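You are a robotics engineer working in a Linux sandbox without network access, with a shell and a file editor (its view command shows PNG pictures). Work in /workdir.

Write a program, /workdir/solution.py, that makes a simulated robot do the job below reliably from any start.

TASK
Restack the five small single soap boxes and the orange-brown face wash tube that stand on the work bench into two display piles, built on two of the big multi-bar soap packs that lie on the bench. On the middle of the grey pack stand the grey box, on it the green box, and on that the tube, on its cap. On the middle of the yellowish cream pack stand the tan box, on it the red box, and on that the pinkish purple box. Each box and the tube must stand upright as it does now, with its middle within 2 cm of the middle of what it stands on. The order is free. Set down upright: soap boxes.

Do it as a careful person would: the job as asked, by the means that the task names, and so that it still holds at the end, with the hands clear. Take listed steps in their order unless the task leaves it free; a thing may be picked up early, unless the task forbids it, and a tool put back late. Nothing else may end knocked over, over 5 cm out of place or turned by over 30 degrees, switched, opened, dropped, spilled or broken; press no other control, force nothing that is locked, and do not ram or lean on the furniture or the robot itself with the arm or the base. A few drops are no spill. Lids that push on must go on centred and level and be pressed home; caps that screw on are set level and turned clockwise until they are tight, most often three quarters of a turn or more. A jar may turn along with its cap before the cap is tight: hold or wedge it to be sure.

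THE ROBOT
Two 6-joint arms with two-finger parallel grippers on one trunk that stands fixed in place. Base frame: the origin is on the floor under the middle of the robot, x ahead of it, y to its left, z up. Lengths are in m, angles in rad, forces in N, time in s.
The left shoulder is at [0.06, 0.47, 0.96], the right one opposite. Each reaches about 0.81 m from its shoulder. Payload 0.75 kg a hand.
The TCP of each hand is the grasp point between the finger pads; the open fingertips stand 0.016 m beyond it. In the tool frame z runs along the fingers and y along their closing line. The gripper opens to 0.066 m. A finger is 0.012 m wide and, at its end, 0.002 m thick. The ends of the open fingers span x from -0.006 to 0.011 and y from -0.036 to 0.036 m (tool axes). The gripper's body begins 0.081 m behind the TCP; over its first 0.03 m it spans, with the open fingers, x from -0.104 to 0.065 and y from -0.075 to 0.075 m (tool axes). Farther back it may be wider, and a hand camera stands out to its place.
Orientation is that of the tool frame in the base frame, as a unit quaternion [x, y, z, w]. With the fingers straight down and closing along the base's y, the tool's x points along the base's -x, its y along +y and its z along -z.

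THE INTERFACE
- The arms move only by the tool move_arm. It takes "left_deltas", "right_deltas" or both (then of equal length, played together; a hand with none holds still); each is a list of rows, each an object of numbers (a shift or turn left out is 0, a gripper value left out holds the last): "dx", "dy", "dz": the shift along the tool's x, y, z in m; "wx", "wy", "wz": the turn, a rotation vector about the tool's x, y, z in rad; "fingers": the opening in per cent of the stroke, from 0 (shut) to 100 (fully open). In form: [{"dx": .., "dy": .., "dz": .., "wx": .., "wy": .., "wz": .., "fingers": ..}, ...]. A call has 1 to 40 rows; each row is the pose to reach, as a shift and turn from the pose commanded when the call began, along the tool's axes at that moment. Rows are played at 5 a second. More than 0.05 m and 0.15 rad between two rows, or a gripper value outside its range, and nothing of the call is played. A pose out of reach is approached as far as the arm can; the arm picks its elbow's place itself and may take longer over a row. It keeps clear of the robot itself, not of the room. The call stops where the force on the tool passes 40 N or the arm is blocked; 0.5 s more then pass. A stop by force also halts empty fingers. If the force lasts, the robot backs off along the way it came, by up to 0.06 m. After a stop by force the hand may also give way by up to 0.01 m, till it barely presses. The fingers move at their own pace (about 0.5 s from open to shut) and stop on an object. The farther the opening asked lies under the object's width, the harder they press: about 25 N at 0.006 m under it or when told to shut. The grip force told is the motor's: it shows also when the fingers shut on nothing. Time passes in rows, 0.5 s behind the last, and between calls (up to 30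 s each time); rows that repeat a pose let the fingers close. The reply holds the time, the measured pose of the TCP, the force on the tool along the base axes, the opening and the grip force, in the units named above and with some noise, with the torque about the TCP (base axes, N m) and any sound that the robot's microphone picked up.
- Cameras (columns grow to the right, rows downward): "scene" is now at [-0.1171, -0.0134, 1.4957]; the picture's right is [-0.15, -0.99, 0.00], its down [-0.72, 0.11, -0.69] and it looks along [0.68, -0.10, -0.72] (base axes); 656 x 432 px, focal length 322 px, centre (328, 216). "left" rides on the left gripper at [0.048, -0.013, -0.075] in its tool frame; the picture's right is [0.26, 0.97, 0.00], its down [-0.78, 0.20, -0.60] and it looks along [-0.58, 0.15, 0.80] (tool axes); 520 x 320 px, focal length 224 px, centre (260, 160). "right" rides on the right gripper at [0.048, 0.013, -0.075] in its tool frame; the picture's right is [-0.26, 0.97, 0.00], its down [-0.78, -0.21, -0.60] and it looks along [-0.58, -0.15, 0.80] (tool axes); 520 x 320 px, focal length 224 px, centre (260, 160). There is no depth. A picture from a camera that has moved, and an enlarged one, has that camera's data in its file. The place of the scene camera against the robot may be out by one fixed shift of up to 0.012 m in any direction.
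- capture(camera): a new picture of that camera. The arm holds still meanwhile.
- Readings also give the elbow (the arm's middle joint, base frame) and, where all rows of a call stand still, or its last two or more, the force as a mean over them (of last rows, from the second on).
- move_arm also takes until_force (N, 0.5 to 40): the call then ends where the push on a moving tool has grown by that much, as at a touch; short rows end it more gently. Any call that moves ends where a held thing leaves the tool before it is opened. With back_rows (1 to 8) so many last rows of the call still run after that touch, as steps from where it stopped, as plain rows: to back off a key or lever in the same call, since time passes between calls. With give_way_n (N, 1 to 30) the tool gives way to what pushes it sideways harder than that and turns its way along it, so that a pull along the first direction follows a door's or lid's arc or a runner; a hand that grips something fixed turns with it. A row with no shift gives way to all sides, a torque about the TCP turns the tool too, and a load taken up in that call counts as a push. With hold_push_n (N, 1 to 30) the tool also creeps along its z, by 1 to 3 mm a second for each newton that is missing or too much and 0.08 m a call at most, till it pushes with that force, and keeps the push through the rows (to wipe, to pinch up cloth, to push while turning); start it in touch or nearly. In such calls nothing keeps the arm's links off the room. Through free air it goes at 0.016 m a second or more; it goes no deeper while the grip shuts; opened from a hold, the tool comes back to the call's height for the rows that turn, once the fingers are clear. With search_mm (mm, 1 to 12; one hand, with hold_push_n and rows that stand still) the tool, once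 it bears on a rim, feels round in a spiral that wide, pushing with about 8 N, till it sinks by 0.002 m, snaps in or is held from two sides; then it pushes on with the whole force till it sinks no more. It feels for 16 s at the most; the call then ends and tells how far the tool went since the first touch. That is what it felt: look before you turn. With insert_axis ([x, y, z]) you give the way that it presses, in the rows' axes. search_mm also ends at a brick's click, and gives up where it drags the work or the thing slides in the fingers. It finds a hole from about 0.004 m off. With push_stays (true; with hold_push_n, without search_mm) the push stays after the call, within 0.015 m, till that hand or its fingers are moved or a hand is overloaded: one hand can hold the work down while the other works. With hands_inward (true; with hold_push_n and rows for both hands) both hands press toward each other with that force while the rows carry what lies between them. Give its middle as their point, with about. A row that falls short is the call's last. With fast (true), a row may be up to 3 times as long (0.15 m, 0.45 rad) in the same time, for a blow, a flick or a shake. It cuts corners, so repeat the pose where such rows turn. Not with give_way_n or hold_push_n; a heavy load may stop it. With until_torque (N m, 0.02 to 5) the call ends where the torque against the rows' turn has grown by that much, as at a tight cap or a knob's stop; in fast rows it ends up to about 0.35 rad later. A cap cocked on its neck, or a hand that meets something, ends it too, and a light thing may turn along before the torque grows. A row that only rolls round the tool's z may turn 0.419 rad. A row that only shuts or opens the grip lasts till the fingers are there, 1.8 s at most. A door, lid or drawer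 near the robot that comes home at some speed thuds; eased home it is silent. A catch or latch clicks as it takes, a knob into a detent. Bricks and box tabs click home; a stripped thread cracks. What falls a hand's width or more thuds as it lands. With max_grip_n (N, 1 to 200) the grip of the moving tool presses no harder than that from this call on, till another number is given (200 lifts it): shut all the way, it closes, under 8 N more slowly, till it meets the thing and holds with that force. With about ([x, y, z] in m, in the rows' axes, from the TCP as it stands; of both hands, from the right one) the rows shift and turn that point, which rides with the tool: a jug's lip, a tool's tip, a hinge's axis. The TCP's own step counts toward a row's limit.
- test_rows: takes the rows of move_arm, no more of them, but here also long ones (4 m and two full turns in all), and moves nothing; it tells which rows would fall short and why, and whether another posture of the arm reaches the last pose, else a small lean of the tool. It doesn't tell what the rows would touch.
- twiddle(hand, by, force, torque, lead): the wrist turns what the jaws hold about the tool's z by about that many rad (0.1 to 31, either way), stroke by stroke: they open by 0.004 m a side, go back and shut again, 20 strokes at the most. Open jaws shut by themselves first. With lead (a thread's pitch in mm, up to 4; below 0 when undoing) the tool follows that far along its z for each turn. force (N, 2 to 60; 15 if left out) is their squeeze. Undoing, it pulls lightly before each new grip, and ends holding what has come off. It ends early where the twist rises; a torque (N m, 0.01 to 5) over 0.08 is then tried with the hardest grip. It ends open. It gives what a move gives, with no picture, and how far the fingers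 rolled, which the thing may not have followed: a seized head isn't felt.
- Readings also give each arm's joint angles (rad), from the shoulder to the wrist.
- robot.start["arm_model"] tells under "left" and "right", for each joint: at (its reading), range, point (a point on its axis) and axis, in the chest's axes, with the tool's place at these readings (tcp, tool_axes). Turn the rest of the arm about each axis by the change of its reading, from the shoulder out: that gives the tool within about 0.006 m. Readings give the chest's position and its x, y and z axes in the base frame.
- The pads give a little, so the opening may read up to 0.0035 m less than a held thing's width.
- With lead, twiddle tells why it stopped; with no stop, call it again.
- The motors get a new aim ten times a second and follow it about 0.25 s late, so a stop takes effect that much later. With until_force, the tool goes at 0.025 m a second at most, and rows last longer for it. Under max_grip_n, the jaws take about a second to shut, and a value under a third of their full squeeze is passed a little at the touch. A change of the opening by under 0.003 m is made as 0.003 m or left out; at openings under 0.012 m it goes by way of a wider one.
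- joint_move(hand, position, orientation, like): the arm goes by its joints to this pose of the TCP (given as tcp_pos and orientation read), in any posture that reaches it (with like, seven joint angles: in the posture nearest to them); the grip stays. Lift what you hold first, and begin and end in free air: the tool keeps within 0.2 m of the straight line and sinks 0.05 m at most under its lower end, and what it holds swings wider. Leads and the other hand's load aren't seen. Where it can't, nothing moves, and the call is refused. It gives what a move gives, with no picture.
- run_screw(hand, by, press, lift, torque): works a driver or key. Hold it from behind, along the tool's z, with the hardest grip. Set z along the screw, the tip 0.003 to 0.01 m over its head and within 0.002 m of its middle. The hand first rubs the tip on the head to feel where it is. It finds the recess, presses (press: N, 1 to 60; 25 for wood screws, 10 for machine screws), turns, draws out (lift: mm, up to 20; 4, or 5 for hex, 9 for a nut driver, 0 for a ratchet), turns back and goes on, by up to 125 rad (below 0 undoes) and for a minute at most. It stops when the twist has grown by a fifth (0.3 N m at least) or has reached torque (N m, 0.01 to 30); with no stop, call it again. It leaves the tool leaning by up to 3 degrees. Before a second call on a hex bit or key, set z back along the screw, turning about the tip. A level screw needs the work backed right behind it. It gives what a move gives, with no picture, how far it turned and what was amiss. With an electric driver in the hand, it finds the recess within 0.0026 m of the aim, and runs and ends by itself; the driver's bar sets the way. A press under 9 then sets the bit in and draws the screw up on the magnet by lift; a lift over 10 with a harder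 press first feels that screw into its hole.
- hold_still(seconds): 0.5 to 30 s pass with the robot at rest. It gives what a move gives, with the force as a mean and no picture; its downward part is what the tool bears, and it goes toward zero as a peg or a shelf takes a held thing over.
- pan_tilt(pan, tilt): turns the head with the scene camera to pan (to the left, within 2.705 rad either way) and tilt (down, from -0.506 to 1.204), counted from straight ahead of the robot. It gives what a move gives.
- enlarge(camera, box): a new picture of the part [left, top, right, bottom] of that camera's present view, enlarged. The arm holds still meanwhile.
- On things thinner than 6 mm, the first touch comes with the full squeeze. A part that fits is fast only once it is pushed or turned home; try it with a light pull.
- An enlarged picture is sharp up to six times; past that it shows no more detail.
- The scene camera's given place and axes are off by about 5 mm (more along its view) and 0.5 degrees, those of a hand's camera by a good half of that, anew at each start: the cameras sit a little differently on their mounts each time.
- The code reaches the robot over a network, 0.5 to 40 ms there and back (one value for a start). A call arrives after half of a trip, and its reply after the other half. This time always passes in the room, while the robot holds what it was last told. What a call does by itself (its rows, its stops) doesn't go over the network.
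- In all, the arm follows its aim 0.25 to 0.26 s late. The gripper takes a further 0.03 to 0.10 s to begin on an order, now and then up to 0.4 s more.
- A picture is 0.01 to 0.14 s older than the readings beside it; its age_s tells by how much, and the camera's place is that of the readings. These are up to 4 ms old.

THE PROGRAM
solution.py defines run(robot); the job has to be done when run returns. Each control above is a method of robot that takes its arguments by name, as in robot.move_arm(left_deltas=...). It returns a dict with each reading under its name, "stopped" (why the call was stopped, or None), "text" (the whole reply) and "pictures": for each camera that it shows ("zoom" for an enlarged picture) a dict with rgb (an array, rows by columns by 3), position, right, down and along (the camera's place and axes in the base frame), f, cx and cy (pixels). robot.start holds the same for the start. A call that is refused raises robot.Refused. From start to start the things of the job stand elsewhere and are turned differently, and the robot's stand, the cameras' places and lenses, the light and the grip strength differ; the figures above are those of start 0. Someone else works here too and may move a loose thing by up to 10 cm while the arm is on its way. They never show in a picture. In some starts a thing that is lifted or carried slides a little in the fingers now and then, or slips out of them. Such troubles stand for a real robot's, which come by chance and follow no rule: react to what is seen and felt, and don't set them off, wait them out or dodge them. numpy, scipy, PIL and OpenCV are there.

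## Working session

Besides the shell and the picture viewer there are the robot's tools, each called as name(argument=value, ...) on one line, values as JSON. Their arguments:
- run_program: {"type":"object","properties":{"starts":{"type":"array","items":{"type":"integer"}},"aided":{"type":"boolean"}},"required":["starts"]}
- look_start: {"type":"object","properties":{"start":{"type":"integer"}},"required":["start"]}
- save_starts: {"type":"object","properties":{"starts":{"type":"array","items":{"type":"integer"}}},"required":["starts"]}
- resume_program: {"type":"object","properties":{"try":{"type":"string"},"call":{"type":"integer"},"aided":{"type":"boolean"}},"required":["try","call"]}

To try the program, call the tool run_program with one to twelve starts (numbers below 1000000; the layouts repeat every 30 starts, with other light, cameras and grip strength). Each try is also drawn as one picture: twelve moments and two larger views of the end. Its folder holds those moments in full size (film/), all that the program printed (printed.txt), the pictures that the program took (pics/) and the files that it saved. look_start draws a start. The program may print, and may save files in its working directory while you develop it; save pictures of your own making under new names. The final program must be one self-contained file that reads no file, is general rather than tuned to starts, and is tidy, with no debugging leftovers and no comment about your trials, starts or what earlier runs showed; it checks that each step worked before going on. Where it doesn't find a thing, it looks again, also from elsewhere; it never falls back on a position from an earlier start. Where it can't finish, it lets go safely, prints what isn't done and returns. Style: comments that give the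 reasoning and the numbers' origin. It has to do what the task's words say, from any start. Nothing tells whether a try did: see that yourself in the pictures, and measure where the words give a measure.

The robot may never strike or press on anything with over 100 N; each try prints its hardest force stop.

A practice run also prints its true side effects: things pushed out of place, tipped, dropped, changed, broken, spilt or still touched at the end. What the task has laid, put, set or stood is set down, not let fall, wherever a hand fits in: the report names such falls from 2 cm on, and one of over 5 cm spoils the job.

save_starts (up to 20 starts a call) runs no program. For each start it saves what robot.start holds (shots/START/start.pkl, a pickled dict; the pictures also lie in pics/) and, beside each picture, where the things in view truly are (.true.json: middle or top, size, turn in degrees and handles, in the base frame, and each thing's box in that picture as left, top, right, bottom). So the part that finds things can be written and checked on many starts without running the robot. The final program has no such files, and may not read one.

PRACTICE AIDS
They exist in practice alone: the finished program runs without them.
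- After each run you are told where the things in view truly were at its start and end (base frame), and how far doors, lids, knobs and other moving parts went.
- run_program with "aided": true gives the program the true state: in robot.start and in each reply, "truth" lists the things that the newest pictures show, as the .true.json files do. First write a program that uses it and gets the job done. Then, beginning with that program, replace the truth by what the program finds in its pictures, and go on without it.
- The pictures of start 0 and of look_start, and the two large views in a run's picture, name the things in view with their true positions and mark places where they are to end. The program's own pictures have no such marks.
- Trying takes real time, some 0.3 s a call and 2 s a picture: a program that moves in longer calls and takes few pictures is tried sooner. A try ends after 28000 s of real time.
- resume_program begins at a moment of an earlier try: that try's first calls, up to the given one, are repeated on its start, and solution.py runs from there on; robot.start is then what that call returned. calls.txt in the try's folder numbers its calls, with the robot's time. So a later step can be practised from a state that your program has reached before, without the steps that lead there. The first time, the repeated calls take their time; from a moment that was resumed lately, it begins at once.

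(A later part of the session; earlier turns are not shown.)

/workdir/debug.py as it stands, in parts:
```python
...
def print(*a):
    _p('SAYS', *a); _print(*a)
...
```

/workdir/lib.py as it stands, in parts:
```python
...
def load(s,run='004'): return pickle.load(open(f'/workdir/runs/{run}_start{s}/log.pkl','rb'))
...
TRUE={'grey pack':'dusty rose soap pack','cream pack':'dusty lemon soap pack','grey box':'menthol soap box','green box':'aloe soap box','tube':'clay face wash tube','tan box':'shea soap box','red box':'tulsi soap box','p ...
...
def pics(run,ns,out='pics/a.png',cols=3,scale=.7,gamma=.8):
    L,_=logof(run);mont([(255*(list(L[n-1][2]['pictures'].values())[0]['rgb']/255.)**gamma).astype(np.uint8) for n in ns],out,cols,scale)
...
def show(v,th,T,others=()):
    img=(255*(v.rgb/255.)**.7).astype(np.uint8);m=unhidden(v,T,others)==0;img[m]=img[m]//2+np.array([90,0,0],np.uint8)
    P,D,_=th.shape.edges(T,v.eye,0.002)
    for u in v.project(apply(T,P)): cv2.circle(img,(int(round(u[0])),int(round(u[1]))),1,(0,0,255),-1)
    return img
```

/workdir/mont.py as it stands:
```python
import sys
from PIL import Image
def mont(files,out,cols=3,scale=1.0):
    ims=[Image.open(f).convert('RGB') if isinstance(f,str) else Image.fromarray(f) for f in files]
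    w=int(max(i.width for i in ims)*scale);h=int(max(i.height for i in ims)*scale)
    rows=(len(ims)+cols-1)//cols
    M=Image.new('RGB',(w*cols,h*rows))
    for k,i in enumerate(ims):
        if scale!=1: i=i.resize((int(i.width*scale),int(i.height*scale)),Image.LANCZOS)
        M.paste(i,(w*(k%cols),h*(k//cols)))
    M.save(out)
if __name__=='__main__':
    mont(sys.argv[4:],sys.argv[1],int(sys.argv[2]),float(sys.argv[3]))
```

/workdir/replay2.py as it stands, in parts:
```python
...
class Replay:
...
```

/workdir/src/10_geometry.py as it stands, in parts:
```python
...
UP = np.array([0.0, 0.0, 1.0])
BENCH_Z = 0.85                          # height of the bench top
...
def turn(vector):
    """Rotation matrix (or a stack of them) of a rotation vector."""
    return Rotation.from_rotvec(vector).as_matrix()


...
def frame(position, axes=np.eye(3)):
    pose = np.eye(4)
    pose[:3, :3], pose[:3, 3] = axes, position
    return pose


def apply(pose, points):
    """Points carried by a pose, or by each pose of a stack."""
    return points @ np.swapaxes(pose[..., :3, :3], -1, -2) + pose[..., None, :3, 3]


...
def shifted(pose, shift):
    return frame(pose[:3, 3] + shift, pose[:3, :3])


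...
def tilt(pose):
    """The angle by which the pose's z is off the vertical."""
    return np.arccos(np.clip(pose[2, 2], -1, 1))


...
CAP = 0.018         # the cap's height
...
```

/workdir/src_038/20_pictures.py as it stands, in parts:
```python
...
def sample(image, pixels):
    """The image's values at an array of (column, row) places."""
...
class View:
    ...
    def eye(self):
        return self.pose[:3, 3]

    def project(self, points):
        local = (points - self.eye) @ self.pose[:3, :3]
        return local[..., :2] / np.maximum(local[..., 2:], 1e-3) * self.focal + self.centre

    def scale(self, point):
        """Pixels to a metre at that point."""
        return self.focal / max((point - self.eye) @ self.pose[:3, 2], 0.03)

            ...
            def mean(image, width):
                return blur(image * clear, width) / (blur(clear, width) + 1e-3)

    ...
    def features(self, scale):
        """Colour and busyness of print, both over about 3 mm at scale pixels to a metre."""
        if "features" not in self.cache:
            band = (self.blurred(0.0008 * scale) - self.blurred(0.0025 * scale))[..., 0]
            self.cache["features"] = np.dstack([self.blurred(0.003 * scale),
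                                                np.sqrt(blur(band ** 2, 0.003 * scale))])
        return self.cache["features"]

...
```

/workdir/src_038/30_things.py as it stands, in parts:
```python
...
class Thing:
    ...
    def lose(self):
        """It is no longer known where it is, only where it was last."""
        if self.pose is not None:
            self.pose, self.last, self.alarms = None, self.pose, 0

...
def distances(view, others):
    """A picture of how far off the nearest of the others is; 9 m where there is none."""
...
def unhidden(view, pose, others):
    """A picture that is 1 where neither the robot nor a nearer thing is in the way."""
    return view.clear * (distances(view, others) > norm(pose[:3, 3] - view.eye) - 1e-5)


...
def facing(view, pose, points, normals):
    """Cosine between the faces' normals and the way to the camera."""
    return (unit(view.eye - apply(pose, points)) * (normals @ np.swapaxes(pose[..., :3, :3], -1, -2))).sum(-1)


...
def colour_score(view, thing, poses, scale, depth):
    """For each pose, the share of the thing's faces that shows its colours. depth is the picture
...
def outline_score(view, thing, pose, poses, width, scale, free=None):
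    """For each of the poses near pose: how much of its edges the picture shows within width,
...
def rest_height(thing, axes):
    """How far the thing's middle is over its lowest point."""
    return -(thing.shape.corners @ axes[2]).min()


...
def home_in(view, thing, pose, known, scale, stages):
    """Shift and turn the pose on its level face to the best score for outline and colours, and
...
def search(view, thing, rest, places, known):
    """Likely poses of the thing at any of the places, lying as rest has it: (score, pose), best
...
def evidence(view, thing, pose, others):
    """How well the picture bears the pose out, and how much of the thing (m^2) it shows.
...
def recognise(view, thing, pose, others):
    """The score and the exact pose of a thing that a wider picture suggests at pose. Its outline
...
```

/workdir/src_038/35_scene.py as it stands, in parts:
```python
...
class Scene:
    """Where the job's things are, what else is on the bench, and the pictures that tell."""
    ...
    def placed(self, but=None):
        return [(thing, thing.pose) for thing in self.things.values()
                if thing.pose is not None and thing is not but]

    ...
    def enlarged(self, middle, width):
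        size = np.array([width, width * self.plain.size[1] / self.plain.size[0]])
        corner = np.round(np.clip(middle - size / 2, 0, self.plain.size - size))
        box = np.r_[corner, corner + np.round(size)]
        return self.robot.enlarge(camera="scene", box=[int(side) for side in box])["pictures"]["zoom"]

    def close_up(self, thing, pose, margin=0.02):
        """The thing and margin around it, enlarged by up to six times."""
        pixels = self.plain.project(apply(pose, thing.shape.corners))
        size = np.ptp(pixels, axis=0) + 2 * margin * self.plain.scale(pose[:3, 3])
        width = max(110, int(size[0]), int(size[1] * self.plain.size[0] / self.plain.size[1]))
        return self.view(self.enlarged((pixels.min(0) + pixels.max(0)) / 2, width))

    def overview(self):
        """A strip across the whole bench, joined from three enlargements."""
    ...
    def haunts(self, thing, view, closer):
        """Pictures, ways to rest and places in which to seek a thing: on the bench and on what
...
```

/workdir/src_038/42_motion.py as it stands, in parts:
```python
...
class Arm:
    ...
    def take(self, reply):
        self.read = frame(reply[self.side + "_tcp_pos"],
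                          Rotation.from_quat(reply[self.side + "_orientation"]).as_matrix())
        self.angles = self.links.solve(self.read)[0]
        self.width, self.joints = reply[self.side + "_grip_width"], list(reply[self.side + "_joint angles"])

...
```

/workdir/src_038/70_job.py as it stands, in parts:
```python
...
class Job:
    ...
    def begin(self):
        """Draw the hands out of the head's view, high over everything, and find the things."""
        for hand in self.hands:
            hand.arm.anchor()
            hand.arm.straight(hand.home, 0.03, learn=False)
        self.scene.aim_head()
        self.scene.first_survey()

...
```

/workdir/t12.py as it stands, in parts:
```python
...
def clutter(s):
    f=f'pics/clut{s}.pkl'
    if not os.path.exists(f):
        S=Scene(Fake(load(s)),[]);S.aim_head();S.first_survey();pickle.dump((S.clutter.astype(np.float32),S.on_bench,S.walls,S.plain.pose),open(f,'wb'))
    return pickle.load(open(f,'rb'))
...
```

View /workdir/pics/m1.png

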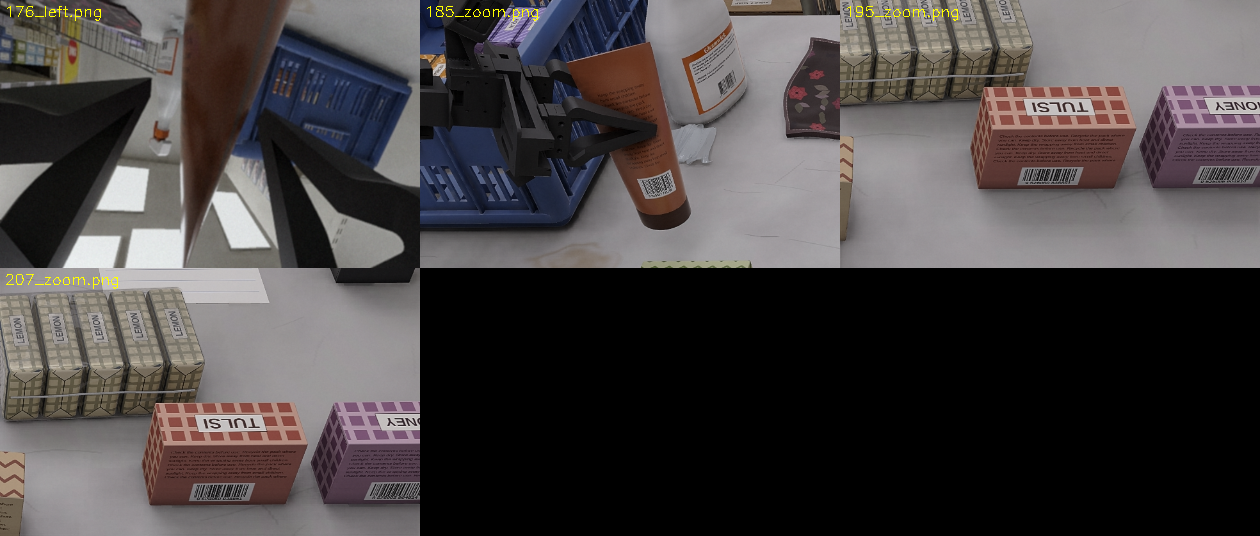

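View /workdir/m.png

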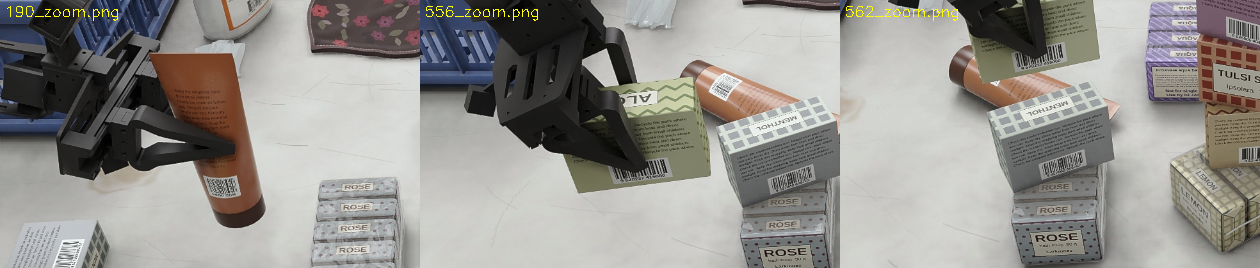

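```bash
cd /workdir && python - <<'EOF'
from lib import *
pics('041_start1',[175,176,185,186,195,207],'pics/m1.png',3,.62)
pics('041_start19',[181,182,191,203,556,562],'pics/m2.png',3,.62)
EOF
```

```text
(no output)
```

View /workdir/pics/m1.png

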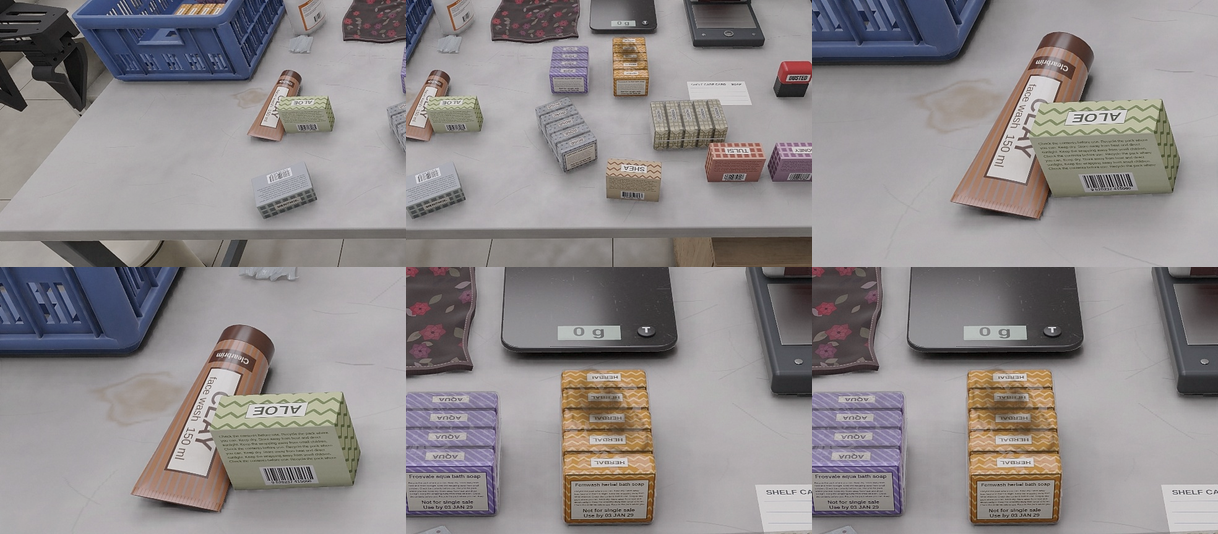

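View /workdir/pics/m2.png

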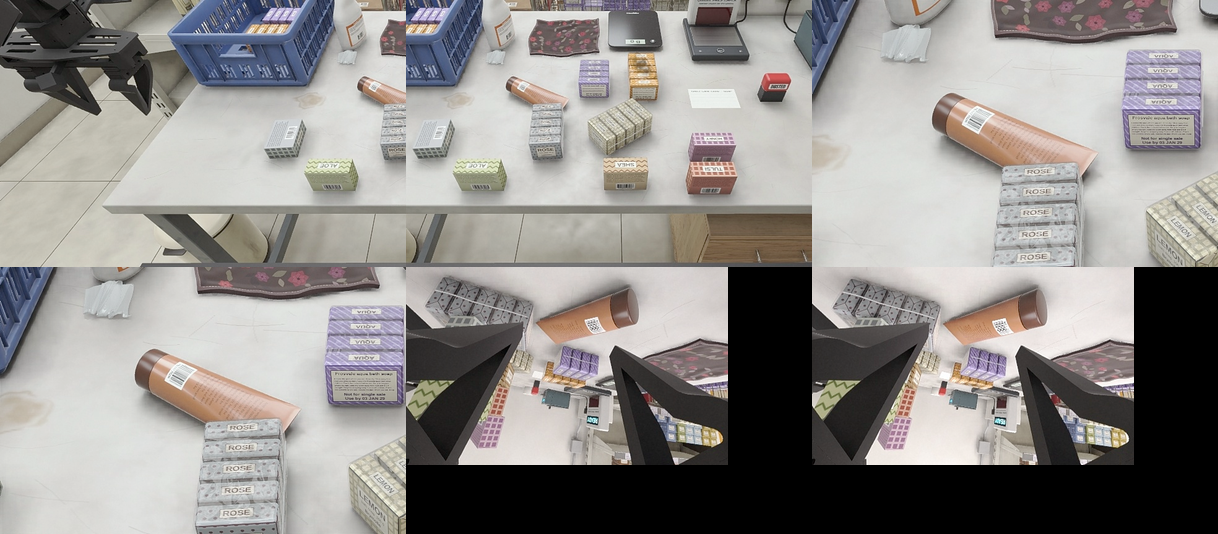

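```bash
cd /workdir && sed -n 20,45p debug.py | cut -c1-260; cat replay2.py | head -40; cat src/20_pictures.py
```

```text
                        _p('!! truth: %s moved %s -> %s yaw %s->%s tilt %s' % (n, old['centre'], t['centre'], old['yaw'], t['yaw'], t['tilt']))
            d = {a: v for a, v in r.items() if a not in ('text',)}
            if d.get('pictures'):
                d['pictures'] = {c: dict(p, rgb=cv2.imencode('.jpg', np.ascontiguousarray(p['rgb']), [1, 95])[1]) for c, p in d['pictures'].items()}
            s.log.append((k, kw, d))
            if r.get('stopped'): _p('!! stopped', r['stopped'])
            return r
        return f
_G = {}
_OUT = []
def _p(*a):
    line = ' '.join(map(str, ('%3d %5.1f' % (_G['R'].n, _G['R'].t),) + a)); _OUT.append(line)
    open('trace.txt', 'w').write('\n'.join(_OUT) + '\n')
_print = print
def print(*a):
    _p('SAYS', *a); _print(*a)
def _f(d): return '[%.1f %.1f %.1f|%.1f %.1f %.1f]' % (*(d[:3] * 1e3), *np.degrees(d[3:]))
def _tr(th):
    t = _G['R'].truth.get(th.name)
    if t is None or th.pose is None: return ''
    return 'err %s tilt %s/%.1f' % ((th.position - t['centre']) * 1e3 - _G.get('off', 0), t['tilt'], np.degrees(tilt(th.pose)))
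def _wrap(cls, name, before, after):
    o = getattr(cls, name) if isinstance(cls, type) else cls[name]
    def f(*a, **k):
        b = before(*a, **k) if before else None
        try: r = o(*a, **k)
# replay a logged run through the present code; stops when the calls diverge
from lib import *
import lib,sys
np.set_printoptions(suppress=True,linewidth=200,precision=2)
class Stop(BaseException): pass
class Replay:
    Refused=KeyError
    def __init__(s,run,until):
        s.L,s.start=logof(run); s.n=0; s.until=until
    def __getattr__(s,k):
        def f(**kw):
            if s.n>=s.until: raise Stop()
            m=s.n
            if k in('move_arm','joint_move'):
                while s.L[s.n][0] in('move_arm','joint_move'):
                    s.last=s.L[s.n][2]; s.n+=1
                    if s.last['stopped']: break
                for a in s.arms: a.take(s.last)
                return dict(s.last,text='')
            if k=='enlarge':
                a=b=m
                while s.L[a-1][0]==k: a-=1
                while b<len(s.L) and s.L[b][0]==k: b+=1
                if a<b:
                    m=min(range(a,b),key=lambda i:np.abs(np.subtract(s.L[i][1]['box'],kw['box'])).sum()+.01*abs(i-m)); s.n=max(s.n,m+1); s.used=m; return s.L[m][2]
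            else:
                while s.L[m][0]=='enlarge': m+=1
            if s.L[m][0]!=k: print('diverged at',m,k,s.L[m][0]); raise Stop()
            s.n=m+1; d=dict(s.L[m][2],text='')
            if 'left_tcp_pos' in d: s.last=d
            return d
        return f
def _rows(s,aims):
    r=s.robot.move_arm()
    s.aim=s.read
    if r['stopped']: s.robot.last=dict(r,stopped=None); raise Trouble('stopped')
Arm.play_rows=_rows; Arm.settle=lambda s,*a:_rows(s,0)
def replay(run,until):
    R=Replay(run,until); J=Job(R); R.arms=J.scene.arms; lib.R=R
    try: J.run()
# ---------------------------------------------------------------- pictures

def blur(image, sigma):
    return cv2.GaussianBlur(image, (0, 0), max(sigma, 0.3))


def sample(image, pixels):
    """The image's values at an array of (column, row) places."""
    flat = pixels.reshape(-1, 2).astype(np.float32)
    count = len(flat)
    flat = np.resize(flat, (count // 1024 + 1, 1024, 2))    # remap takes no very long rows
    values = cv2.remap(image, flat, None, cv2.INTER_LINEAR, borderMode=cv2.BORDER_REPLICATE)
    return values.reshape((-1,) + image.shape[2:])[:count].reshape(pixels.shape[:-1] + image.shape[2:])


def square(side):
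    return np.ones((max(1, int(side)),) * 2, np.uint8)


# Logarithms of red, green and blue to lightness, redness and yellowness.
OPPONENT = np.array([[1 / 3, 1, 0.5], [1 / 3, -1, 0.5], [1 / 3, 0, -1]], np.float32)


class View:
    """A picture and its camera. Colours are logarithms counted from the bench top's,
    which takes out the light and the camera's brightness and colour cast."""

    def __init__(self, picture, correction=np.eye(4), white=None):
        axes = np.array([picture["right"], picture["down"], picture["along"]]).T
        self.pose = correction @ frame(picture["position"], Rotation.from_matrix(axes).as_matrix())
        self.focal = picture["f"]
        self.centre = np.array([picture["cx"], picture["cy"]]) - 0.5
        self.size = np.array(picture["rgb"].shape[1::-1])
        colour = np.log(picture["rgb"].astype(np.float32) + 12) @ OPPONENT   # 12 tames dark grain
        self.white = self.bench_colour(colour) if white is None else white
        self.colour = colour - self.white
        self.clear = np.ones(self.size[::-1], np.float32)       # 0 where the robot is in the way
        self.cache = {}

    @property
    def eye(self):
        return self.pose[:3, 3]

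    def project(self, points):
        local = (points - self.eye) @ self.pose[:3, :3]
        return local[..., :2] / np.maximum(local[..., 2:], 1e-3) * self.focal + self.centre

    def scale(self, point):
        """Pixels to a metre at that point."""
        return self.focal / max((point - self.eye) @ self.pose[:3, 2], 0.03)

    def holds(self, pixels):
        return ((pixels > 2) & (pixels < self.size - 3)).all(-1)

    def bench_colour(self, colour):
        """Most of the bench is bare, and lighter than what stands on it or hides it."""
        pixels = self.project(grid(np.arange(0.3, 0.7, 0.01), np.arange(-0.6, 0.6, 0.01), [BENCH_Z]))
        pixels = pixels[self.holds(pixels)]
        values = sample(colour, pixels) if len(pixels) > 50 else colour.reshape(-1, 3)
        return np.median(values[values[:, 0] >= np.median(values[:, 0])], axis=0)

    def blurred(self, sigma):
        key = round(np.log2(max(sigma, 0.5)) * 4)
        if key not in self.cache:
            self.cache[key] = blur(self.colour, 2 ** (key / 4))
        return self.cache[key]

    def hull(self, points):
        """The polygon around the points in the picture."""
        return cv2.convexHull(np.clip(self.project(points), -1e4, 1e4).astype(np.int32))

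    def discs(self, middles, radii):
        """A picture that is 1 on these balls."""
        image = np.zeros(self.size[::-1], np.uint8)
        for middle, radius in zip(middles, radii):
            column, row = np.clip(self.project(middle), -1e4, 1e4).astype(int)
            cv2.circle(image, (column, row), int(radius * self.scale(middle)), 1, -1)
        return image

    def mask_robot(self, possible, certain=0):
        """The robot is black in broad patches. So are bar codes and print in the shade,
        so black counts only in the part of the picture where the robot possibly is."""
        light, red, yellow = np.moveaxis(self.blurred(1.5), -1, 0)
        black = ((light < -1.0) & (np.hypot(red, yellow) < 0.13)).astype(np.uint8)
        black = cv2.morphologyEx(black, cv2.MORPH_OPEN, square(7))
        self.clear *= 1 - cv2.dilate(black & possible | certain, square(9))

    def detail(self, sigma):
        """Lightness at the scale of sigma pixels, less shading, in units of its local contrast."""
        key = ("detail", round(np.log2(max(sigma, 0.7)) * 4))
        if key not in self.cache:
            sigma, clear = 2 ** (key[1] / 4), self.clear

            def mean(image, width):
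                return blur(image * clear, width) / (blur(clear, width) + 1e-3)

            band = mean(self.colour[..., 0], sigma) - mean(self.colour[..., 0], 3 * sigma)
            self.cache[key] = clear * band / np.sqrt(mean(band ** 2, 4 * sigma) + 0.015 ** 2)
        return self.cache[key]

    def features(self, scale):
        """Colour and busyness of print, both over about 3 mm at scale pixels to a metre."""
        if "features" not in self.cache:
            band = (self.blurred(0.0008 * scale) - self.blurred(0.0025 * scale))[..., 0]
            self.cache["features"] = np.dstack([self.blurred(0.003 * scale),
                                                np.sqrt(blur(band ** 2, 0.003 * scale))])
        return self.cache["features"]

    def bare(self, scale):
        """1 where the picture shows bare bench: pale, grey and unprinted."""
        light, red, yellow, busy = np.moveaxis(self.features(scale), -1, 0)
        return ((light > -0.35) & (np.hypot(red, yellow) < 0.05) & (busy < 0.035)).astype(np.uint8)


def contrast(step):
    """Size of a colour step; hue counts more, as shadows leave it alone."""
    return np.sqrt(step[..., 0] ** 2 + 3 * (step[..., 1:] ** 2).sum(-1))
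```

```bash
cd /workdir && grep "  find tube" runs/0[1-4]*/trace.txt | awk '{print $1,$2,$5,$6}' | sed 's/runs.//; s/.trace.txt:/ /' | tr '\n' ';'; cat > t58.py <<'EOF'
# offline: seek the fallen tube again in the logged pictures
from replay2 import *
import re
class Composed:
    def __init__(s,L,a,b):
        s.P=[L[i][2]['pictures']['zoom'] for i in range(a,b) if L[i][0]=='enlarge']; s.P.sort(key=lambda p:p['f'])
    def enlarge(s,camera,box):
        c=s.plain;k=656/(box[2]-box[0]);o=dict(c,f=c['f']*k,cx=(c['cx']-box[0])*k,cy=(c['cy']-box[1])*k)
        out=np.zeros((432,656,3),np.uint8)
        for p in [c]+[p for p in s.P if k>3 or p['f']<c['f']*2.4]:
            a=o['f']/p['f'];M=np.array([[a,0,o['cx']-.5-a*(p['cx']-.5)],[0,a,o['cy']-.5-a*(p['cy']-.5)]])
            cv2.warpAffine(p['rgb'],M,(656,432),out,cv2.INTER_CUBIC,cv2.BORDER_TRANSPARENT)
        return {'pictures':{'zoom':dict(o,rgb=out)}}
def setup(run,n):
    R=Replay(run,10**6);J=Job(R);R.arms=J.scene.arms;S=J.scene;L=R.L
    J.begin()
    T0={t['name']:t for i in range(R.n) for t in L[i][2].get('truth',[]) or []}
    off=np.mean([t.position-T0[TRUE[k]]['centre'] for k,t in S.things.items() if t.pose is not None],0)*[1,1,0]
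    a=n
    while L[a-1][0]=='enlarge': a-=1
    T={t['name']:t for i in range(n) for t in L[i][2].get('truth',[]) or []}
    for arm in S.arms: arm.take(L[a-1][2])
    C=Composed(L,a,n);C.plain=[l[2]['pictures']['scene'] for l in L if l[0]=='capture' and l[1]['camera']=='scene'][0];S.robot=C
    for k,t in S.things.items():
        tr=T[TRUE[k]]
        if k!='tube':
            t.pose=shifted(frame(tr['centre'],turn([0,0,np.radians(tr['yaw'])])@(turn([np.pi/2,0,0]) if tr['tilt']>45 else np.eye(3))),off)
    th=S.things['tube'];th.pose=frame(np.array(T[TRUE['tube']]['centre'])+[0.03,0.03,0.07]);th.lose()
    return J,S,th,np.array(T[TRUE['tube']]['centre'])+off,T[TRUE['tube']]['tilt']
if __name__=='__main__':
  for run,n in zip(sys.argv[1::2],sys.argv[2::2]):
    J,S,th,c,tl=setup(run,int(n));ov=S.overview();known=S.placed(th);print(run,c,tl)
    for view,rest,places in S.haunts(th,ov,S.close_up):
        for score,pose in search(view,th,rest,places,known)[:3]:
            if score>0.39:
                v=S.close_up(th,pose);r,p=recognise(v,th,pose,known)
                print('  lie %3.0f search %.2f rec %.2f'%(np.degrees(tilt(frame((0,0,0),rest))),score,r),'err',((p[:3,3]-c)*1e3).round(),'tilt %.0f'%np.degrees(tilt(p)),'col %.2f'%colour_score(v,th,p[None],ov.scale(c),distances(v,known))[0],'ev %.2f'%evidence(v,th,p,known)[0])
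EOF
export OMP_NUM_THREADS=1 OPENBLAS_NUM_THREADS=1; python t58.py 041_start1 202 041_start19 203
```

```text
012_start17 817 900.6 0.80 ;012_start17 838 928.4 0.80 ;012_start17 860 960.4 0.80 ;012_start17 881 990.5 0.80 ;012_start17 902 1021.4 0.80 ;013_start31  92 tube 1.17;013_start35  88 tube 1.13;013_start35 385 412.7 1.18 err;013_start36  85 tube 0.94;013_start39  86 tube 1.08;014_start31  89 tube 1.43;014_start35  89 tube 1.30;014_start36  90 tube 0.91;014_start39  89 tube 1.04;015_start36  90 tube 0.80;015_start36 149 178.1 0.80 [0.352,;015_start36 207 233.1 0.80 [0.352,;015_start36 223 233.1 0.80 [0.352,;015_start36 225 252.0 0.85 err;015_start36 258 289.4 0.80 [0.352,;015_start36 263 300.4 0.80 [0.352,;015_start36 267 313.5 0.80 [0.352,;015_start36 317 360.3 0.80 [0.352,;015_start36 319 369.7 0.80 [0.352,;015_start36 323 382.0 0.80 [0.352,;015_start36 383 432.4 0.80 [0.352,;015_start36 385 443.9 0.80 [0.352,;015_start36 389 458.0 0.80 [0.352,;015_start36 450 507.4 0.80 [0.352,;015_start36 452 517.8 0.81 err;015_start36 507 571.3 0.80 [0.352,;015_start36 509 579.2 0.80 [0.352,;015_start36 566 632.7 0.80 [0.352,;015_start36 574 642.3 0.80 [0.352,;015_start36 589 649.1 0.80 [0.352,;015_start36 591 657.0 0.80 [0.352,;015_start36 606 663.5 0.80 [0.352,;015_start36 608 671.9 0.80 [0.352,;015_start36 623 678.3 0.80 [0.352,;015_start36 625 686.3 0.80 [0.352,;015_start36 640 693.1 0.80 [0.352,;015_start36 642 701.0 0.80 [0.352,;015_start36 657 707.8 0.80 [0.352,;015_start36 659 715.7 0.80 [0.352,;015_start36 674 722.1 0.80 [0.352,;015_start36 676 729.7 0.80 [0.352,;015_start39  86 tube 0.80;015_start39 152 175.2 0.80 [0.475,;015_start39 207 238.5 0.80 [0.475,;015_start39 221 238.5 0.80 [0.475,;015_start39 223 252.9 0.80 [0.475,;015_start39 276 303.7 0.80 [0.475,;015_start39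 278 311.4 0.80 [0.475,;015_start39 329 363.2 0.80 [0.475,;015_start39 331 370.5 0.80 [0.475,;015_start39 387 423.2 0.80 [0.475,;015_start39 389 430.1 0.80 [0.475,;015_start39 442 478.3 0.80 [0.475,;015_start39 444 486.0 0.80 [0.475,;015_start39 500 541.5 0.80 [0.475,;015_start39 502 549.0 0.80 [0.475,;015_start39 518 555.8 0.80 [0.475,;015_start39 520 562.9 0.80 [0.475,;015_start39 536 570.0 0.80 [0.475,;015_start39 538 576.9 0.80 [0.475,;015_start39 554 583.6 0.80 [0.475,;015_start39 556 590.5 0.80 [0.475,;015_start39 572 597.1 0.80 [0.475,;015_start39 574 603.9 0.80 [0.475,;015_start39 590 610.6 0.80 [0.475,;015_start39 592 617.3 0.80 [0.475,;015_start39 608 624.1 0.80 [0.475,;015_start39 610 631.7 0.80 [0.475,;015_start42  83 tube 1.33;015_start42 118 117.4 1.19 err;015_start44  89 tube 1.18;016_start36 209 221.3 0.99 err;016_start36 789 795.6 0.78 [0.503,;016_start36 836 837.2 0.78 [0.503,;016_start36 838 847.9 0.82 err;016_start39 210 233.9 0.78 [0.451,;016_start39 232 233.9 0.78 [0.451,;016_start39 234 252.9 0.95 err;016_start39 308 346.2 0.78 [0.451,;016_start39 310 358.5 0.82 err;016_start39 370 428.4 0.78 [0.451,;016_start39 372 440.8 1.11 err;016_start39 436 505.4 0.78 [0.451,;016_start39 438 517.7 1.12 err;016_start39 501 588.2 0.78 [0.451,;016_start39 503 600.6 1.12 err;016_start39 532 627.8 0.78 [0.451,;016_start39 534 640.2 1.11 err;016_start39 562 666.7 0.78 [0.451,;016_start39 564 679.6 1.12 err;016_start39 593 707.3 0.78 [0.451,;016_start39 595 719.3 1.10 err;016_start39 624 746.5 0.78 [0.451,;016_start39 626 759.9 1.10 err;016_start39 654 785.6 0.78 [0.451,;016_start39 656 797.9 1.11 err;016_start39 684 826.0 0.78 [0.451,;016_start39 686 837.6 1.11 err;016_start42 190 236.1 0.91 err;016_start44 140 152.4 0.78 [0.432,;016_start44 155 152.4 0.78 [0.432,;016_start44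 157 164.7 0.90 err;022_start95 201 204.1 1.14 known;022_start96 213 209.9 0.85 known;022_start96 433 489.1 1.26 known;022_start97 205 200.8 1.06 known;022_start97 629 662.0 1.57 known;022_start97 699 728.4 1.67 known;022_start99 193 206.4 1.10 known;023_start100  90 tube 1.34;023_start101  90 tube 1.19;023_start101 395 380.6 1.57 known;023_start101 427 414.2 1.55 known;023_start92  89 tube 1.46;023_start93  92 tube 1.26;023_start97  87 tube 1.21;023_start98  91 tube 1.35;024_start84  86 tube 1.33;024_start93  92 tube 1.20;026_start126 312 276.8 1.62 known;026_start126 380 340.4 1.62 known;041_start1 202 238.6 0.86 known;041_start13 235 342.3 1.46 known;041_start19 203 237.4 0.87 known;041_start25 198 269.0 1.27 known;041_start6 211 267.6 1.07 known;041_start1 [0.56 0.38 0.87] 95
  lie   0 search 0.54 rec 0.49 err [-167. -569.   69.] tilt 0 col 0.13 ev 0.37
  lie   0 search 0.50 rec 0.51 err [-246. -549.   69.] tilt 0 col 0.15 ev 0.43
  lie   0 search 0.43 rec 0.45 err [  1. -30.  69.] tilt 0 col 0.12 ev 0.45
  lie   0 search 0.46 rec 0.44 err [-26. -45. 133.] tilt 0 col 0.07 ev 0.40
  lie   0 search 0.45 rec 0.42 err [-104.  -76.  133.] tilt 0 col 0.03 ev 0.40
  lie  95 search 0.77 rec 0.77 err [ 169. -433.    1.] tilt 96 col 0.22 ev 0.66
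  lie  95 search 0.76 rec 0.77 err [ 169. -433.    1.] tilt 96 col 0.22 ev 0.66
  lie  95 search 0.74 rec 0.73 err [ 113. -431.    2.] tilt 94 col 0.22 ev 0.56
  lie  95 search 0.68 rec 0.67 err [-83. -38.  67.] tilt 92 col 0.19 ev 0.57
  lie  95 search 0.65 rec 0.57 err [-56. -45.  66.] tilt 95 col 0.13 ev 0.40
  lie  95 search 0.55 rec 0.56 err [-30. -40.  65.] tilt 96 col 0.16 ev 0.47
  lie  95 search 0.74 rec 0.76 err [ 112. -407.    2.] tilt 94 col 0.20 ev 0.57
  lie  95 search 0.73 rec 0.67 err [5. 5. 2.] tilt 95 col 0.22 ev 0.52
  lie  95 search 0.72 rec 0.67 err [ 170. -431.    1.] tilt 95 col 0.22 ev 0.48
  lie  95 search 0.74 rec 0.64 err [-56. -38.  65.] tilt 96 col 0.16 ev 0.46
  lie  95 search 0.73 rec 0.63 err [-56. -38.  65.] tilt 96 col 0.16 ev 0.44
  lie  95 search 0.71 rec 0.66 err [-55. -38.  65.] tilt 95 col 0.16 ev 0.47
  lie  79 search 0.82 rec 0.83 err [ 118. -429.   21.] tilt 79 col 0.27 ev 0.67
  lie  79 search 0.79 rec 0.77 err [ 145. -429.   21.] tilt 79 col 0.26 ev 0.60
  lie  79 search 0.77 rec 0.80 err [ -9. -12.  20.] tilt 80 col 0.24 ev 0.80
  lie  79 search 0.74 rec 0.74 err [-101.  -51.   86.] tilt 78 col 0.19 ev 0.64
  lie  79 search 0.72 rec 0.78 err [-102.  -50.   84.] tilt 80 col 0.19 ev 0.68
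  lie  79 search 0.47 rec 0.39 err [-18. -28.  85.] tilt 79 col 0.13 ev 0.26
  lie  66 search 0.88 rec 0.88 err [ 120. -428.   39.] tilt 65 col 0.28 ev 0.73
  lie  66 search 0.88 rec 0.88 err [ 120. -428.   39.] tilt 65 col 0.28 ev 0.73
  lie  66 search 0.87 rec 0.91 err [  9. -24.  38.] tilt 66 col 0.28 ev 0.83
  lie  66 search 0.84 rec 0.82 err [-90. -65. 104.] tilt 64 col 0.23 ev 0.70
  lie  66 search 0.81 rec 0.83 err [-84. -65. 103.] tilt 65 col 0.24 ev 0.71
  lie  66 search 0.62 rec 0.79 err [-75. -66. 103.] tilt 64 col 0.24 ev 0.67
  lie 109 search 0.81 rec 0.80 err [ 174. -430.   13.] tilt 109 col 0.22 ev 0.69
  lie 109 search 0.74 rec 0.75 err [  85. -430.   13.] tilt 109 col 0.21 ev 0.64
  lie 109 search 0.74 rec 0.76 err [ 120. -407.   13.] tilt 108 col 0.20 ev 0.57
  lie 109 search 0.71 rec 0.72 err [-83. -46.  77.] tilt 108 col 0.13 ev 0.58
  lie 109 search 0.71 rec 0.72 err [-83. -46.  77.] tilt 108 col 0.13 ev 0.59
  lie 109 search 0.64 rec 0.64 err [-24. -50.  77.] tilt 108 col 0.16 ev 0.56
041_start19 [0.61 0.2  0.87] 95
  lie   0 search 0.64 rec 0.64 err [  -3. -269.   69.] tilt 0 col 0.11 ev 0.60
  lie   0 search 0.60 rec 0.67 err [ -15. -269.   69.] tilt 0 col 0.12 ev 0.65
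  lie   0 search 0.58 rec 0.59 err [-276. -379.   69.] tilt 0 col 0.13 ev 0.48
  lie  95 search 0.76 rec 0.71 err [ 127. -300.    1.] tilt 96 col 0.22 ev 0.51
  lie  95 search 0.76 rec 0.71 err [ 129. -300.    2.] tilt 95 col 0.21 ev 0.51
  lie  95 search 0.71 rec 0.62 err [  81. -300.    2.] tilt 95 col 0.22 ev 0.42
  lie  95 search 0.67 rec 0.57 err [-66. -19.  60.] tilt 94 col 0.29 ev 0.40
  lie  95 search 0.71 rec 0.66 err [ 127. -299.    1.] tilt 96 col 0.22 ev 0.47
  lie  95 search 0.70 rec 0.72 err [  81. -274.    2.] tilt 95 col 0.22 ev 0.62
  lie  95 search 0.68 rec 0.76 err [ 1. -3.  3.] tilt 93 col 0.27 ev 0.72
  lie  95 search 0.60 rec 0.65 err [-73. -28.  62.] tilt 92 col 0.24 ev 0.60
  lie  79 search 0.80 rec 0.81 err [  75. -296.   20.] tilt 79 col 0.26 ev 0.67
  lie  79 search 0.78 rec 0.81 err [-14.   6.  21.] tilt 79 col 0.32 ev 0.76
  lie  79 search 0.77 rec 0.78 err [ 105. -273.   21.] tilt 79 col 0.23 ev 0.67
  lie  79 search 0.73 rec 0.72 err [-86. -22.  78.] tilt 80 col 0.26 ev 0.59
  lie  79 search 0.72 rec 0.71 err [-86. -22.  78.] tilt 80 col 0.26 ev 0.58
  lie  66 search 0.88 rec 0.90 err [-28.   8.  37.] tilt 67 col 0.35 ev 0.73
  lie  66 search 0.84 rec 0.84 err [  77. -292.   38.] tilt 66 col 0.28 ev 0.69
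  lie  66 search 0.84 rec 0.84 err [  76. -292.   38.] tilt 66 col 0.29 ev 0.70
  lie  66 search 0.83 rec 0.90 err [-102.  -20.   97.] tilt 65 col 0.33 ev 0.73
  lie  66 search 0.79 rec 0.90 err [-103.  -20.   97.] tilt 65 col 0.33 ev 0.73
  lie 109 search 0.77 rec 0.78 err [ 131. -297.   12.] tilt 109 col 0.22 ev 0.66
  lie 109 search 0.72 rec 0.69 err [  81. -297.   13.] tilt 109 col 0.22 ev 0.54
  lie 109 search 0.71 rec 0.60 err [-2. 14. 14.] tilt 110 col 0.29 ev 0.42
  lie 109 search 0.68 rec 0.64 err [-74. -11.  73.] tilt 109 col 0.29 ev 0.48
```

```bash
cd /workdir && cat > t59.py <<'EOF'
from t58 import *
CASES=[('041_start1',202),('041_start19',203),('041_start6',211),('041_start13',235),('041_start25',198),('022_start96',213),('022_start95',201),('022_start97',205),('022_start99',193),('023_start100',90),('023_start101',90),('023_start92',89),('023_start93',92),('023_start97',87),('023_start98',91),('024_start84',86),('024_start93',92)]
out=[]
for run,n in CASES:
    try: J,S,th,c,tl=setup(run,n)
    except Stop: print(run,'no replay'); continue
    ov=S.overview();S.robot.P=S.robot.P
    out.append((run,S,c,tl,ov))
    for a in S.arms: a.robot=None
    print(run,flush=True)
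    pickle.dump((run,{k:(t.pose,t.last,t.print.astype(np.float16),t.sharpness.astype(np.float16)) for k,t in S.things.items()},S.correction,S.white,S.on_bench,S.clutter.astype(np.float16),S.plain.pose,[dict(p,rgb=cv2.imencode('.jpg',p['rgb'],[1,97])[1]) for p in [S.robot.plain]+S.robot.P],c,tl),open(f'pics/tube_{run}.pkl','wb'))
    out=[]
EOF
export OMP_NUM_THREADS=1 OPENBLAS_NUM_THREADS=1; python t59.py; sed -n '/^TUBE_SECTIONS/,$p;/^class Shape/,/^TUBE_SECTIONS/p' src/10_geometry.py | head -90
```

```text
041_start1
041_start19
041_start6
041_start13
041_start25
022_start96
022_start95
022_start97
022_start99
023_start100
023_start101
023_start92
023_start93
023_start97
023_start98
024_start84
024_start93
class Shape:
    """A solid lofted through level rings of corners, with its middle at the origin.
    The ring numbered seam shows as an edge although the surface is smooth there."""

    def __init__(self, rings, seam=None):
        rings = np.asarray(rings, float)
        levels, n = rings.shape[:2]
        self.corners = rings.reshape(-1, 3)
        self.half = np.abs(self.corners).max(0)
        faces = [[i * n + j, i * n + (j + 1) % n, (i + 1) * n + (j + 1) % n, (i + 1) * n + j]
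                 for i in range(levels - 1) for j in range(n)]
        faces += [list(range(n))[::-1], list(range((levels - 1) * n, levels * n))]
        self.faces = [self.corners[face] for face in faces]
        self.middles = np.array([face.mean(0) for face in self.faces])
        self.normals = unit(np.array([np.cross(face, np.roll(face, -1, 0)).sum(0)
                                      for face in self.faces]))
        beside = {}
        for index, face in enumerate(faces):
            for a, b in zip(face, np.roll(face, -1)):
                beside.setdefault((min(a, b), max(a, b)), []).append(index)
        self.ends, self.beside = np.array(list(beside)), np.array(list(beside.values()))
        cosines = np.prod(self.normals[self.beside], axis=1).sum(1)
        self.sharp = (cosines < 0.5) | (self.ends // n == seam).all(1)

    def edges(self, pose, eye, step):
        """Points along the edges seen from eye, their directions, and which are outline."""
        eye = (eye - pose[:3, 3]) @ pose[:3, :3]
        first, second = (((eye - self.middles) * self.normals).sum(1) > 0)[self.beside].T
        seen = np.flatnonzero((first != second) | (first & second & self.sharp))
        a, b = np.moveaxis(self.corners[self.ends[seen]], 1, 0)
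        counts = np.maximum(1, np.round(norm(b - a) / step)).astype(int)
        edge = np.repeat(np.arange(len(seen)), counts)
        share = np.concatenate([(np.arange(count) + 0.5) / count for count in counts])
        return a[edge] + share[:, None] * (b - a)[edge], unit(b - a)[edge], (first != second)[seen][edge]

    def surface(self, step):
        """Points about a step apart on the four-sided faces, and their normals."""
        points, normals = [], []
        for face, normal in zip(self.faces, self.normals):
            if len(face) == 4:
                counts = [max(1, int(round(norm(face[k] - face[0]) / step))) for k in (1, 3)]
                s, t = grid(*[(np.arange(c) + 0.5) / c for c in counts]).T[..., None]
                points.append((1 - t) * ((1 - s) * face[0] + s * face[1])
                              + t * ((1 - s) * face[3] + s * face[2]))
                normals.append(np.tile(normal, (len(s), 1)))
        return np.concatenate(points), np.concatenate(normals)


def cuboid(*size):
    corners = [(1, 1), (-1, 1), (-1, -1), (1, -1)]
    return Shape(np.array([[(x, y, z) for x, y in corners] for z in (-1, 1)]) * size / 2)


# The tube's elliptic sections as fitted to its outline: height over the foot of the cap,
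# half the width along the crimp (its x) and half the thickness across it (its y).
CAP = 0.018         # the cap's height
TUBE_SECTIONS = np.array([(0.0, 0.0212, 0.0212), (CAP, 0.0218, 0.0218), (0.05, 0.0237, 0.0207),
TUBE_SECTIONS = np.array([(0.0, 0.0212, 0.0212), (CAP, 0.0218, 0.0218), (0.05, 0.0237, 0.0207),
                          (0.08, 0.0258, 0.017), (0.11, 0.028, 0.0115), (0.14, 0.0302, 0.0062),
                          (0.17, 0.0322, 0.001)])


def tube_shape():
    angles = np.arange(24) * np.pi / 12
    return Shape([np.c_[a * np.cos(angles), b * np.sin(angles), np.full(24, z - 0.085)]
                  for z, a, b in TUBE_SECTIONS], seam=1)
```

```bash
cd /workdir && cat > t60.py <<'EOF'
from t58 import *
import glob
def restore(f):
    run,TH,corr,white,ob,cl,pp,P,c,tl=pickle.load(open(f,'rb'))
    P=[dict(p,rgb=cv2.imdecode(p['rgb'],1)) for p in P]
    C=Composed([],0,0);C.plain=P[0];C.P=P[1:];S=Scene(C,[]);S.correction,S.white,S.on_bench,S.clutter=corr,white,ob,cl.astype(np.float32);S.plain=S.view(P[0])
    for k,t in S.things.items(): t.pose,t.last,t.print,t.sharpness=TH[k][0],TH[k][1],TH[k][2].astype(np.float32),TH[k][3].astype(float)
    return run,S,S.things['tube'],c,tl
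FILES=sorted(glob.glob('pics/tube_*.pkl'))
def truefit(S,th,c,tl):
    known=S.placed(th);v=S.close_up(th,frame(c,turn([1.66,0,0])),0.04);best=[]
    for roll in (-0.23,0,0.23):
        R=turn([np.radians(tl),0,0])@turn(roll*UP)
        best.append(home_in(v,th,frame(np.r_[c[:2],BENCH_Z+rest_height(th,R)],R),known,v.scale(c),[(0.004,0.002,np.pi,np.pi/18),(0.004,0.002,0.2,0.05)]))
    p=max(best,key=lambda r:r[0])[1];v=S.close_up(th,p);r,p=recognise(v,th,p,known)
    return v,r,p
if __name__=='__main__':
  ims=[]
  for f in FILES:
    run,S,th,c,tl=restore(f);v,r,p=truefit(S,th,c,tl);known=S.placed(th)
    F=v.features(v.scale(c));w=facing(v,p,th.spots,th.spot_normals);px=v.project(apply(p,th.spots));val=sample(F,px);ok=(w>0.3)&(sample(unhidden(v,p,known),px)>0.9)
    up=p[2,:3]@th.spot_normals.T>0.7;cap=th.spots[:,2]<CAP-0.085;viv=np.hypot(val[:,1],val[:,2])>0.15
    def med(m): return np.median(val[m],0).round(2)[:3] if m.any() else None
    print(run,'rec %.2f'%r,'col %.2f'%colour_score(v,th,p[None],v.scale(c),distances(v,known))[0],'out %.2f'%outline_score(v,th,p,p[None],0.001,v.scale(c),unhidden(v,p,known))[0],'roll %.2f'%p[2,0],'up',med(ok&up&~cap&viv),'side',med(ok&~up&~cap&viv),'cap',med(ok&cap),'viv %.2f'%viv[ok].mean())
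    v.rgb=S.enlarged(*(lambda px:((px.min(0)+px.max(0))/2,110))(S.plain.project(apply(p,th.shape.corners))))['rgb'];v2=S.view(S.enlarged(*(lambda px:((px.min(0)+px.max(0))/2,110))(S.plain.project(apply(p,th.shape.corners)))));v2.rgb=v.rgb
    ims.append(show(v2,th,p,known))
  mont(ims,'pics/a.png',5,.45)
EOF
export OMP_NUM_THREADS=1 OPENBLAS_NUM_THREADS=1; python t60.py
```

```text
022_start95 rec 1.01 col 0.38 out 0.81 roll 0.21 up [-0.34  0.25  0.3 ] side [-0.68  0.31  0.41] cap [-0.65  0.21  0.18] viv 0.94
022_start96 rec 0.91 col 0.31 out 0.73 roll -0.29 up [-0.48  0.22  0.26] side [-0.93  0.3   0.33] cap [-0.8   0.23  0.2 ] viv 0.91
022_start97 rec 1.03 col 0.35 out 0.81 roll 0.26 up [-0.25  0.22  0.26] side [-0.55  0.31  0.4 ] cap [-0.73  0.24  0.21] viv 0.92
022_start99 rec 1.13 col 0.46 out 0.90 roll 0.23 up [-0.37  0.22  0.27] side [-0.84  0.32  0.4 ] cap [-1.02  0.25  0.24] viv 0.92
023_start100 rec 1.29 col 0.30 out 0.87 roll -0.22 up [-0.36  0.24  0.29] side [-0.35  0.18  0.2 ] cap [-0.77  0.28  0.25] viv 0.79
023_start101 rec 1.16 col 0.44 out 0.87 roll -0.23 up [-0.35  0.23  0.26] side [-0.77  0.32  0.38] cap [-1.07  0.25  0.23] viv 0.86
023_start92 rec 1.22 col 0.27 out 0.95 roll 0.03 up [-0.42  0.23  0.3 ] side [-0.43  0.23  0.27] cap [-0.74  0.25  0.25] viv 0.74
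023_start93 rec 1.27 col 0.43 out 0.83 roll -0.24 up [-0.33  0.21  0.24] side [-0.88  0.34  0.38] cap [-1.14  0.24  0.21] viv 0.83
023_start97 rec 1.27 col 0.60 out 0.98 roll 0.22 up [-0.42  0.31  0.42] side [-0.76  0.36  0.43] cap [-0.96  0.26  0.24] viv 0.96
023_start98 rec 1.30 col 0.59 out 1.00 roll -0.26 up [-0.38  0.3   0.39] side [-0.69  0.32  0.42] cap [-0.86  0.24  0.23] viv 0.94
024_start84 rec 1.25 col 0.42 out 0.98 roll -0.23 up [-0.32  0.22  0.29] side [-0.72  0.35  0.44] cap [-0.94  0.29  0.29] viv 0.81
024_start93 rec 1.13 col 0.40 out 0.93 roll -0.25 up [-0.3   0.25  0.28] side [-0.38  0.22  0.28] cap [-0.7   0.23  0.22] viv 0.93
041_start1 rec 0.92 col 0.26 out 0.79 roll -0.09 up [-0.29  0.21  0.22] side [-0.62  0.29  0.35] cap [-0.75  0.23  0.18] viv 0.79
041_start13 rec 1.25 col 0.39 out 1.06 roll 0.25 up [-0.31  0.28  0.33] side [-0.43  0.27  0.32] cap [-0.76  0.25  0.22] viv 0.93
041_start19 rec 0.80 col 0.28 out 0.66 roll -0.16 up [-0.17  0.18  0.18] side [-0.62  0.31  0.42] cap [-0.68  0.17  0.13] viv 0.89
041_start25 rec 1.26 col 0.51 out 0.98 roll -0.23 up [-0.34  0.26  0.32] side [-0.94  0.38  0.44] cap [-1.08  0.18  0.16] viv 0.96
041_start6 rec 1.07 col 0.36 out 0.80 roll -0.25 up [-0.33  0.19  0.2 ] side [-0.73  0.29  0.37] cap [-1.08  0.26  0.24] viv 0.76
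```

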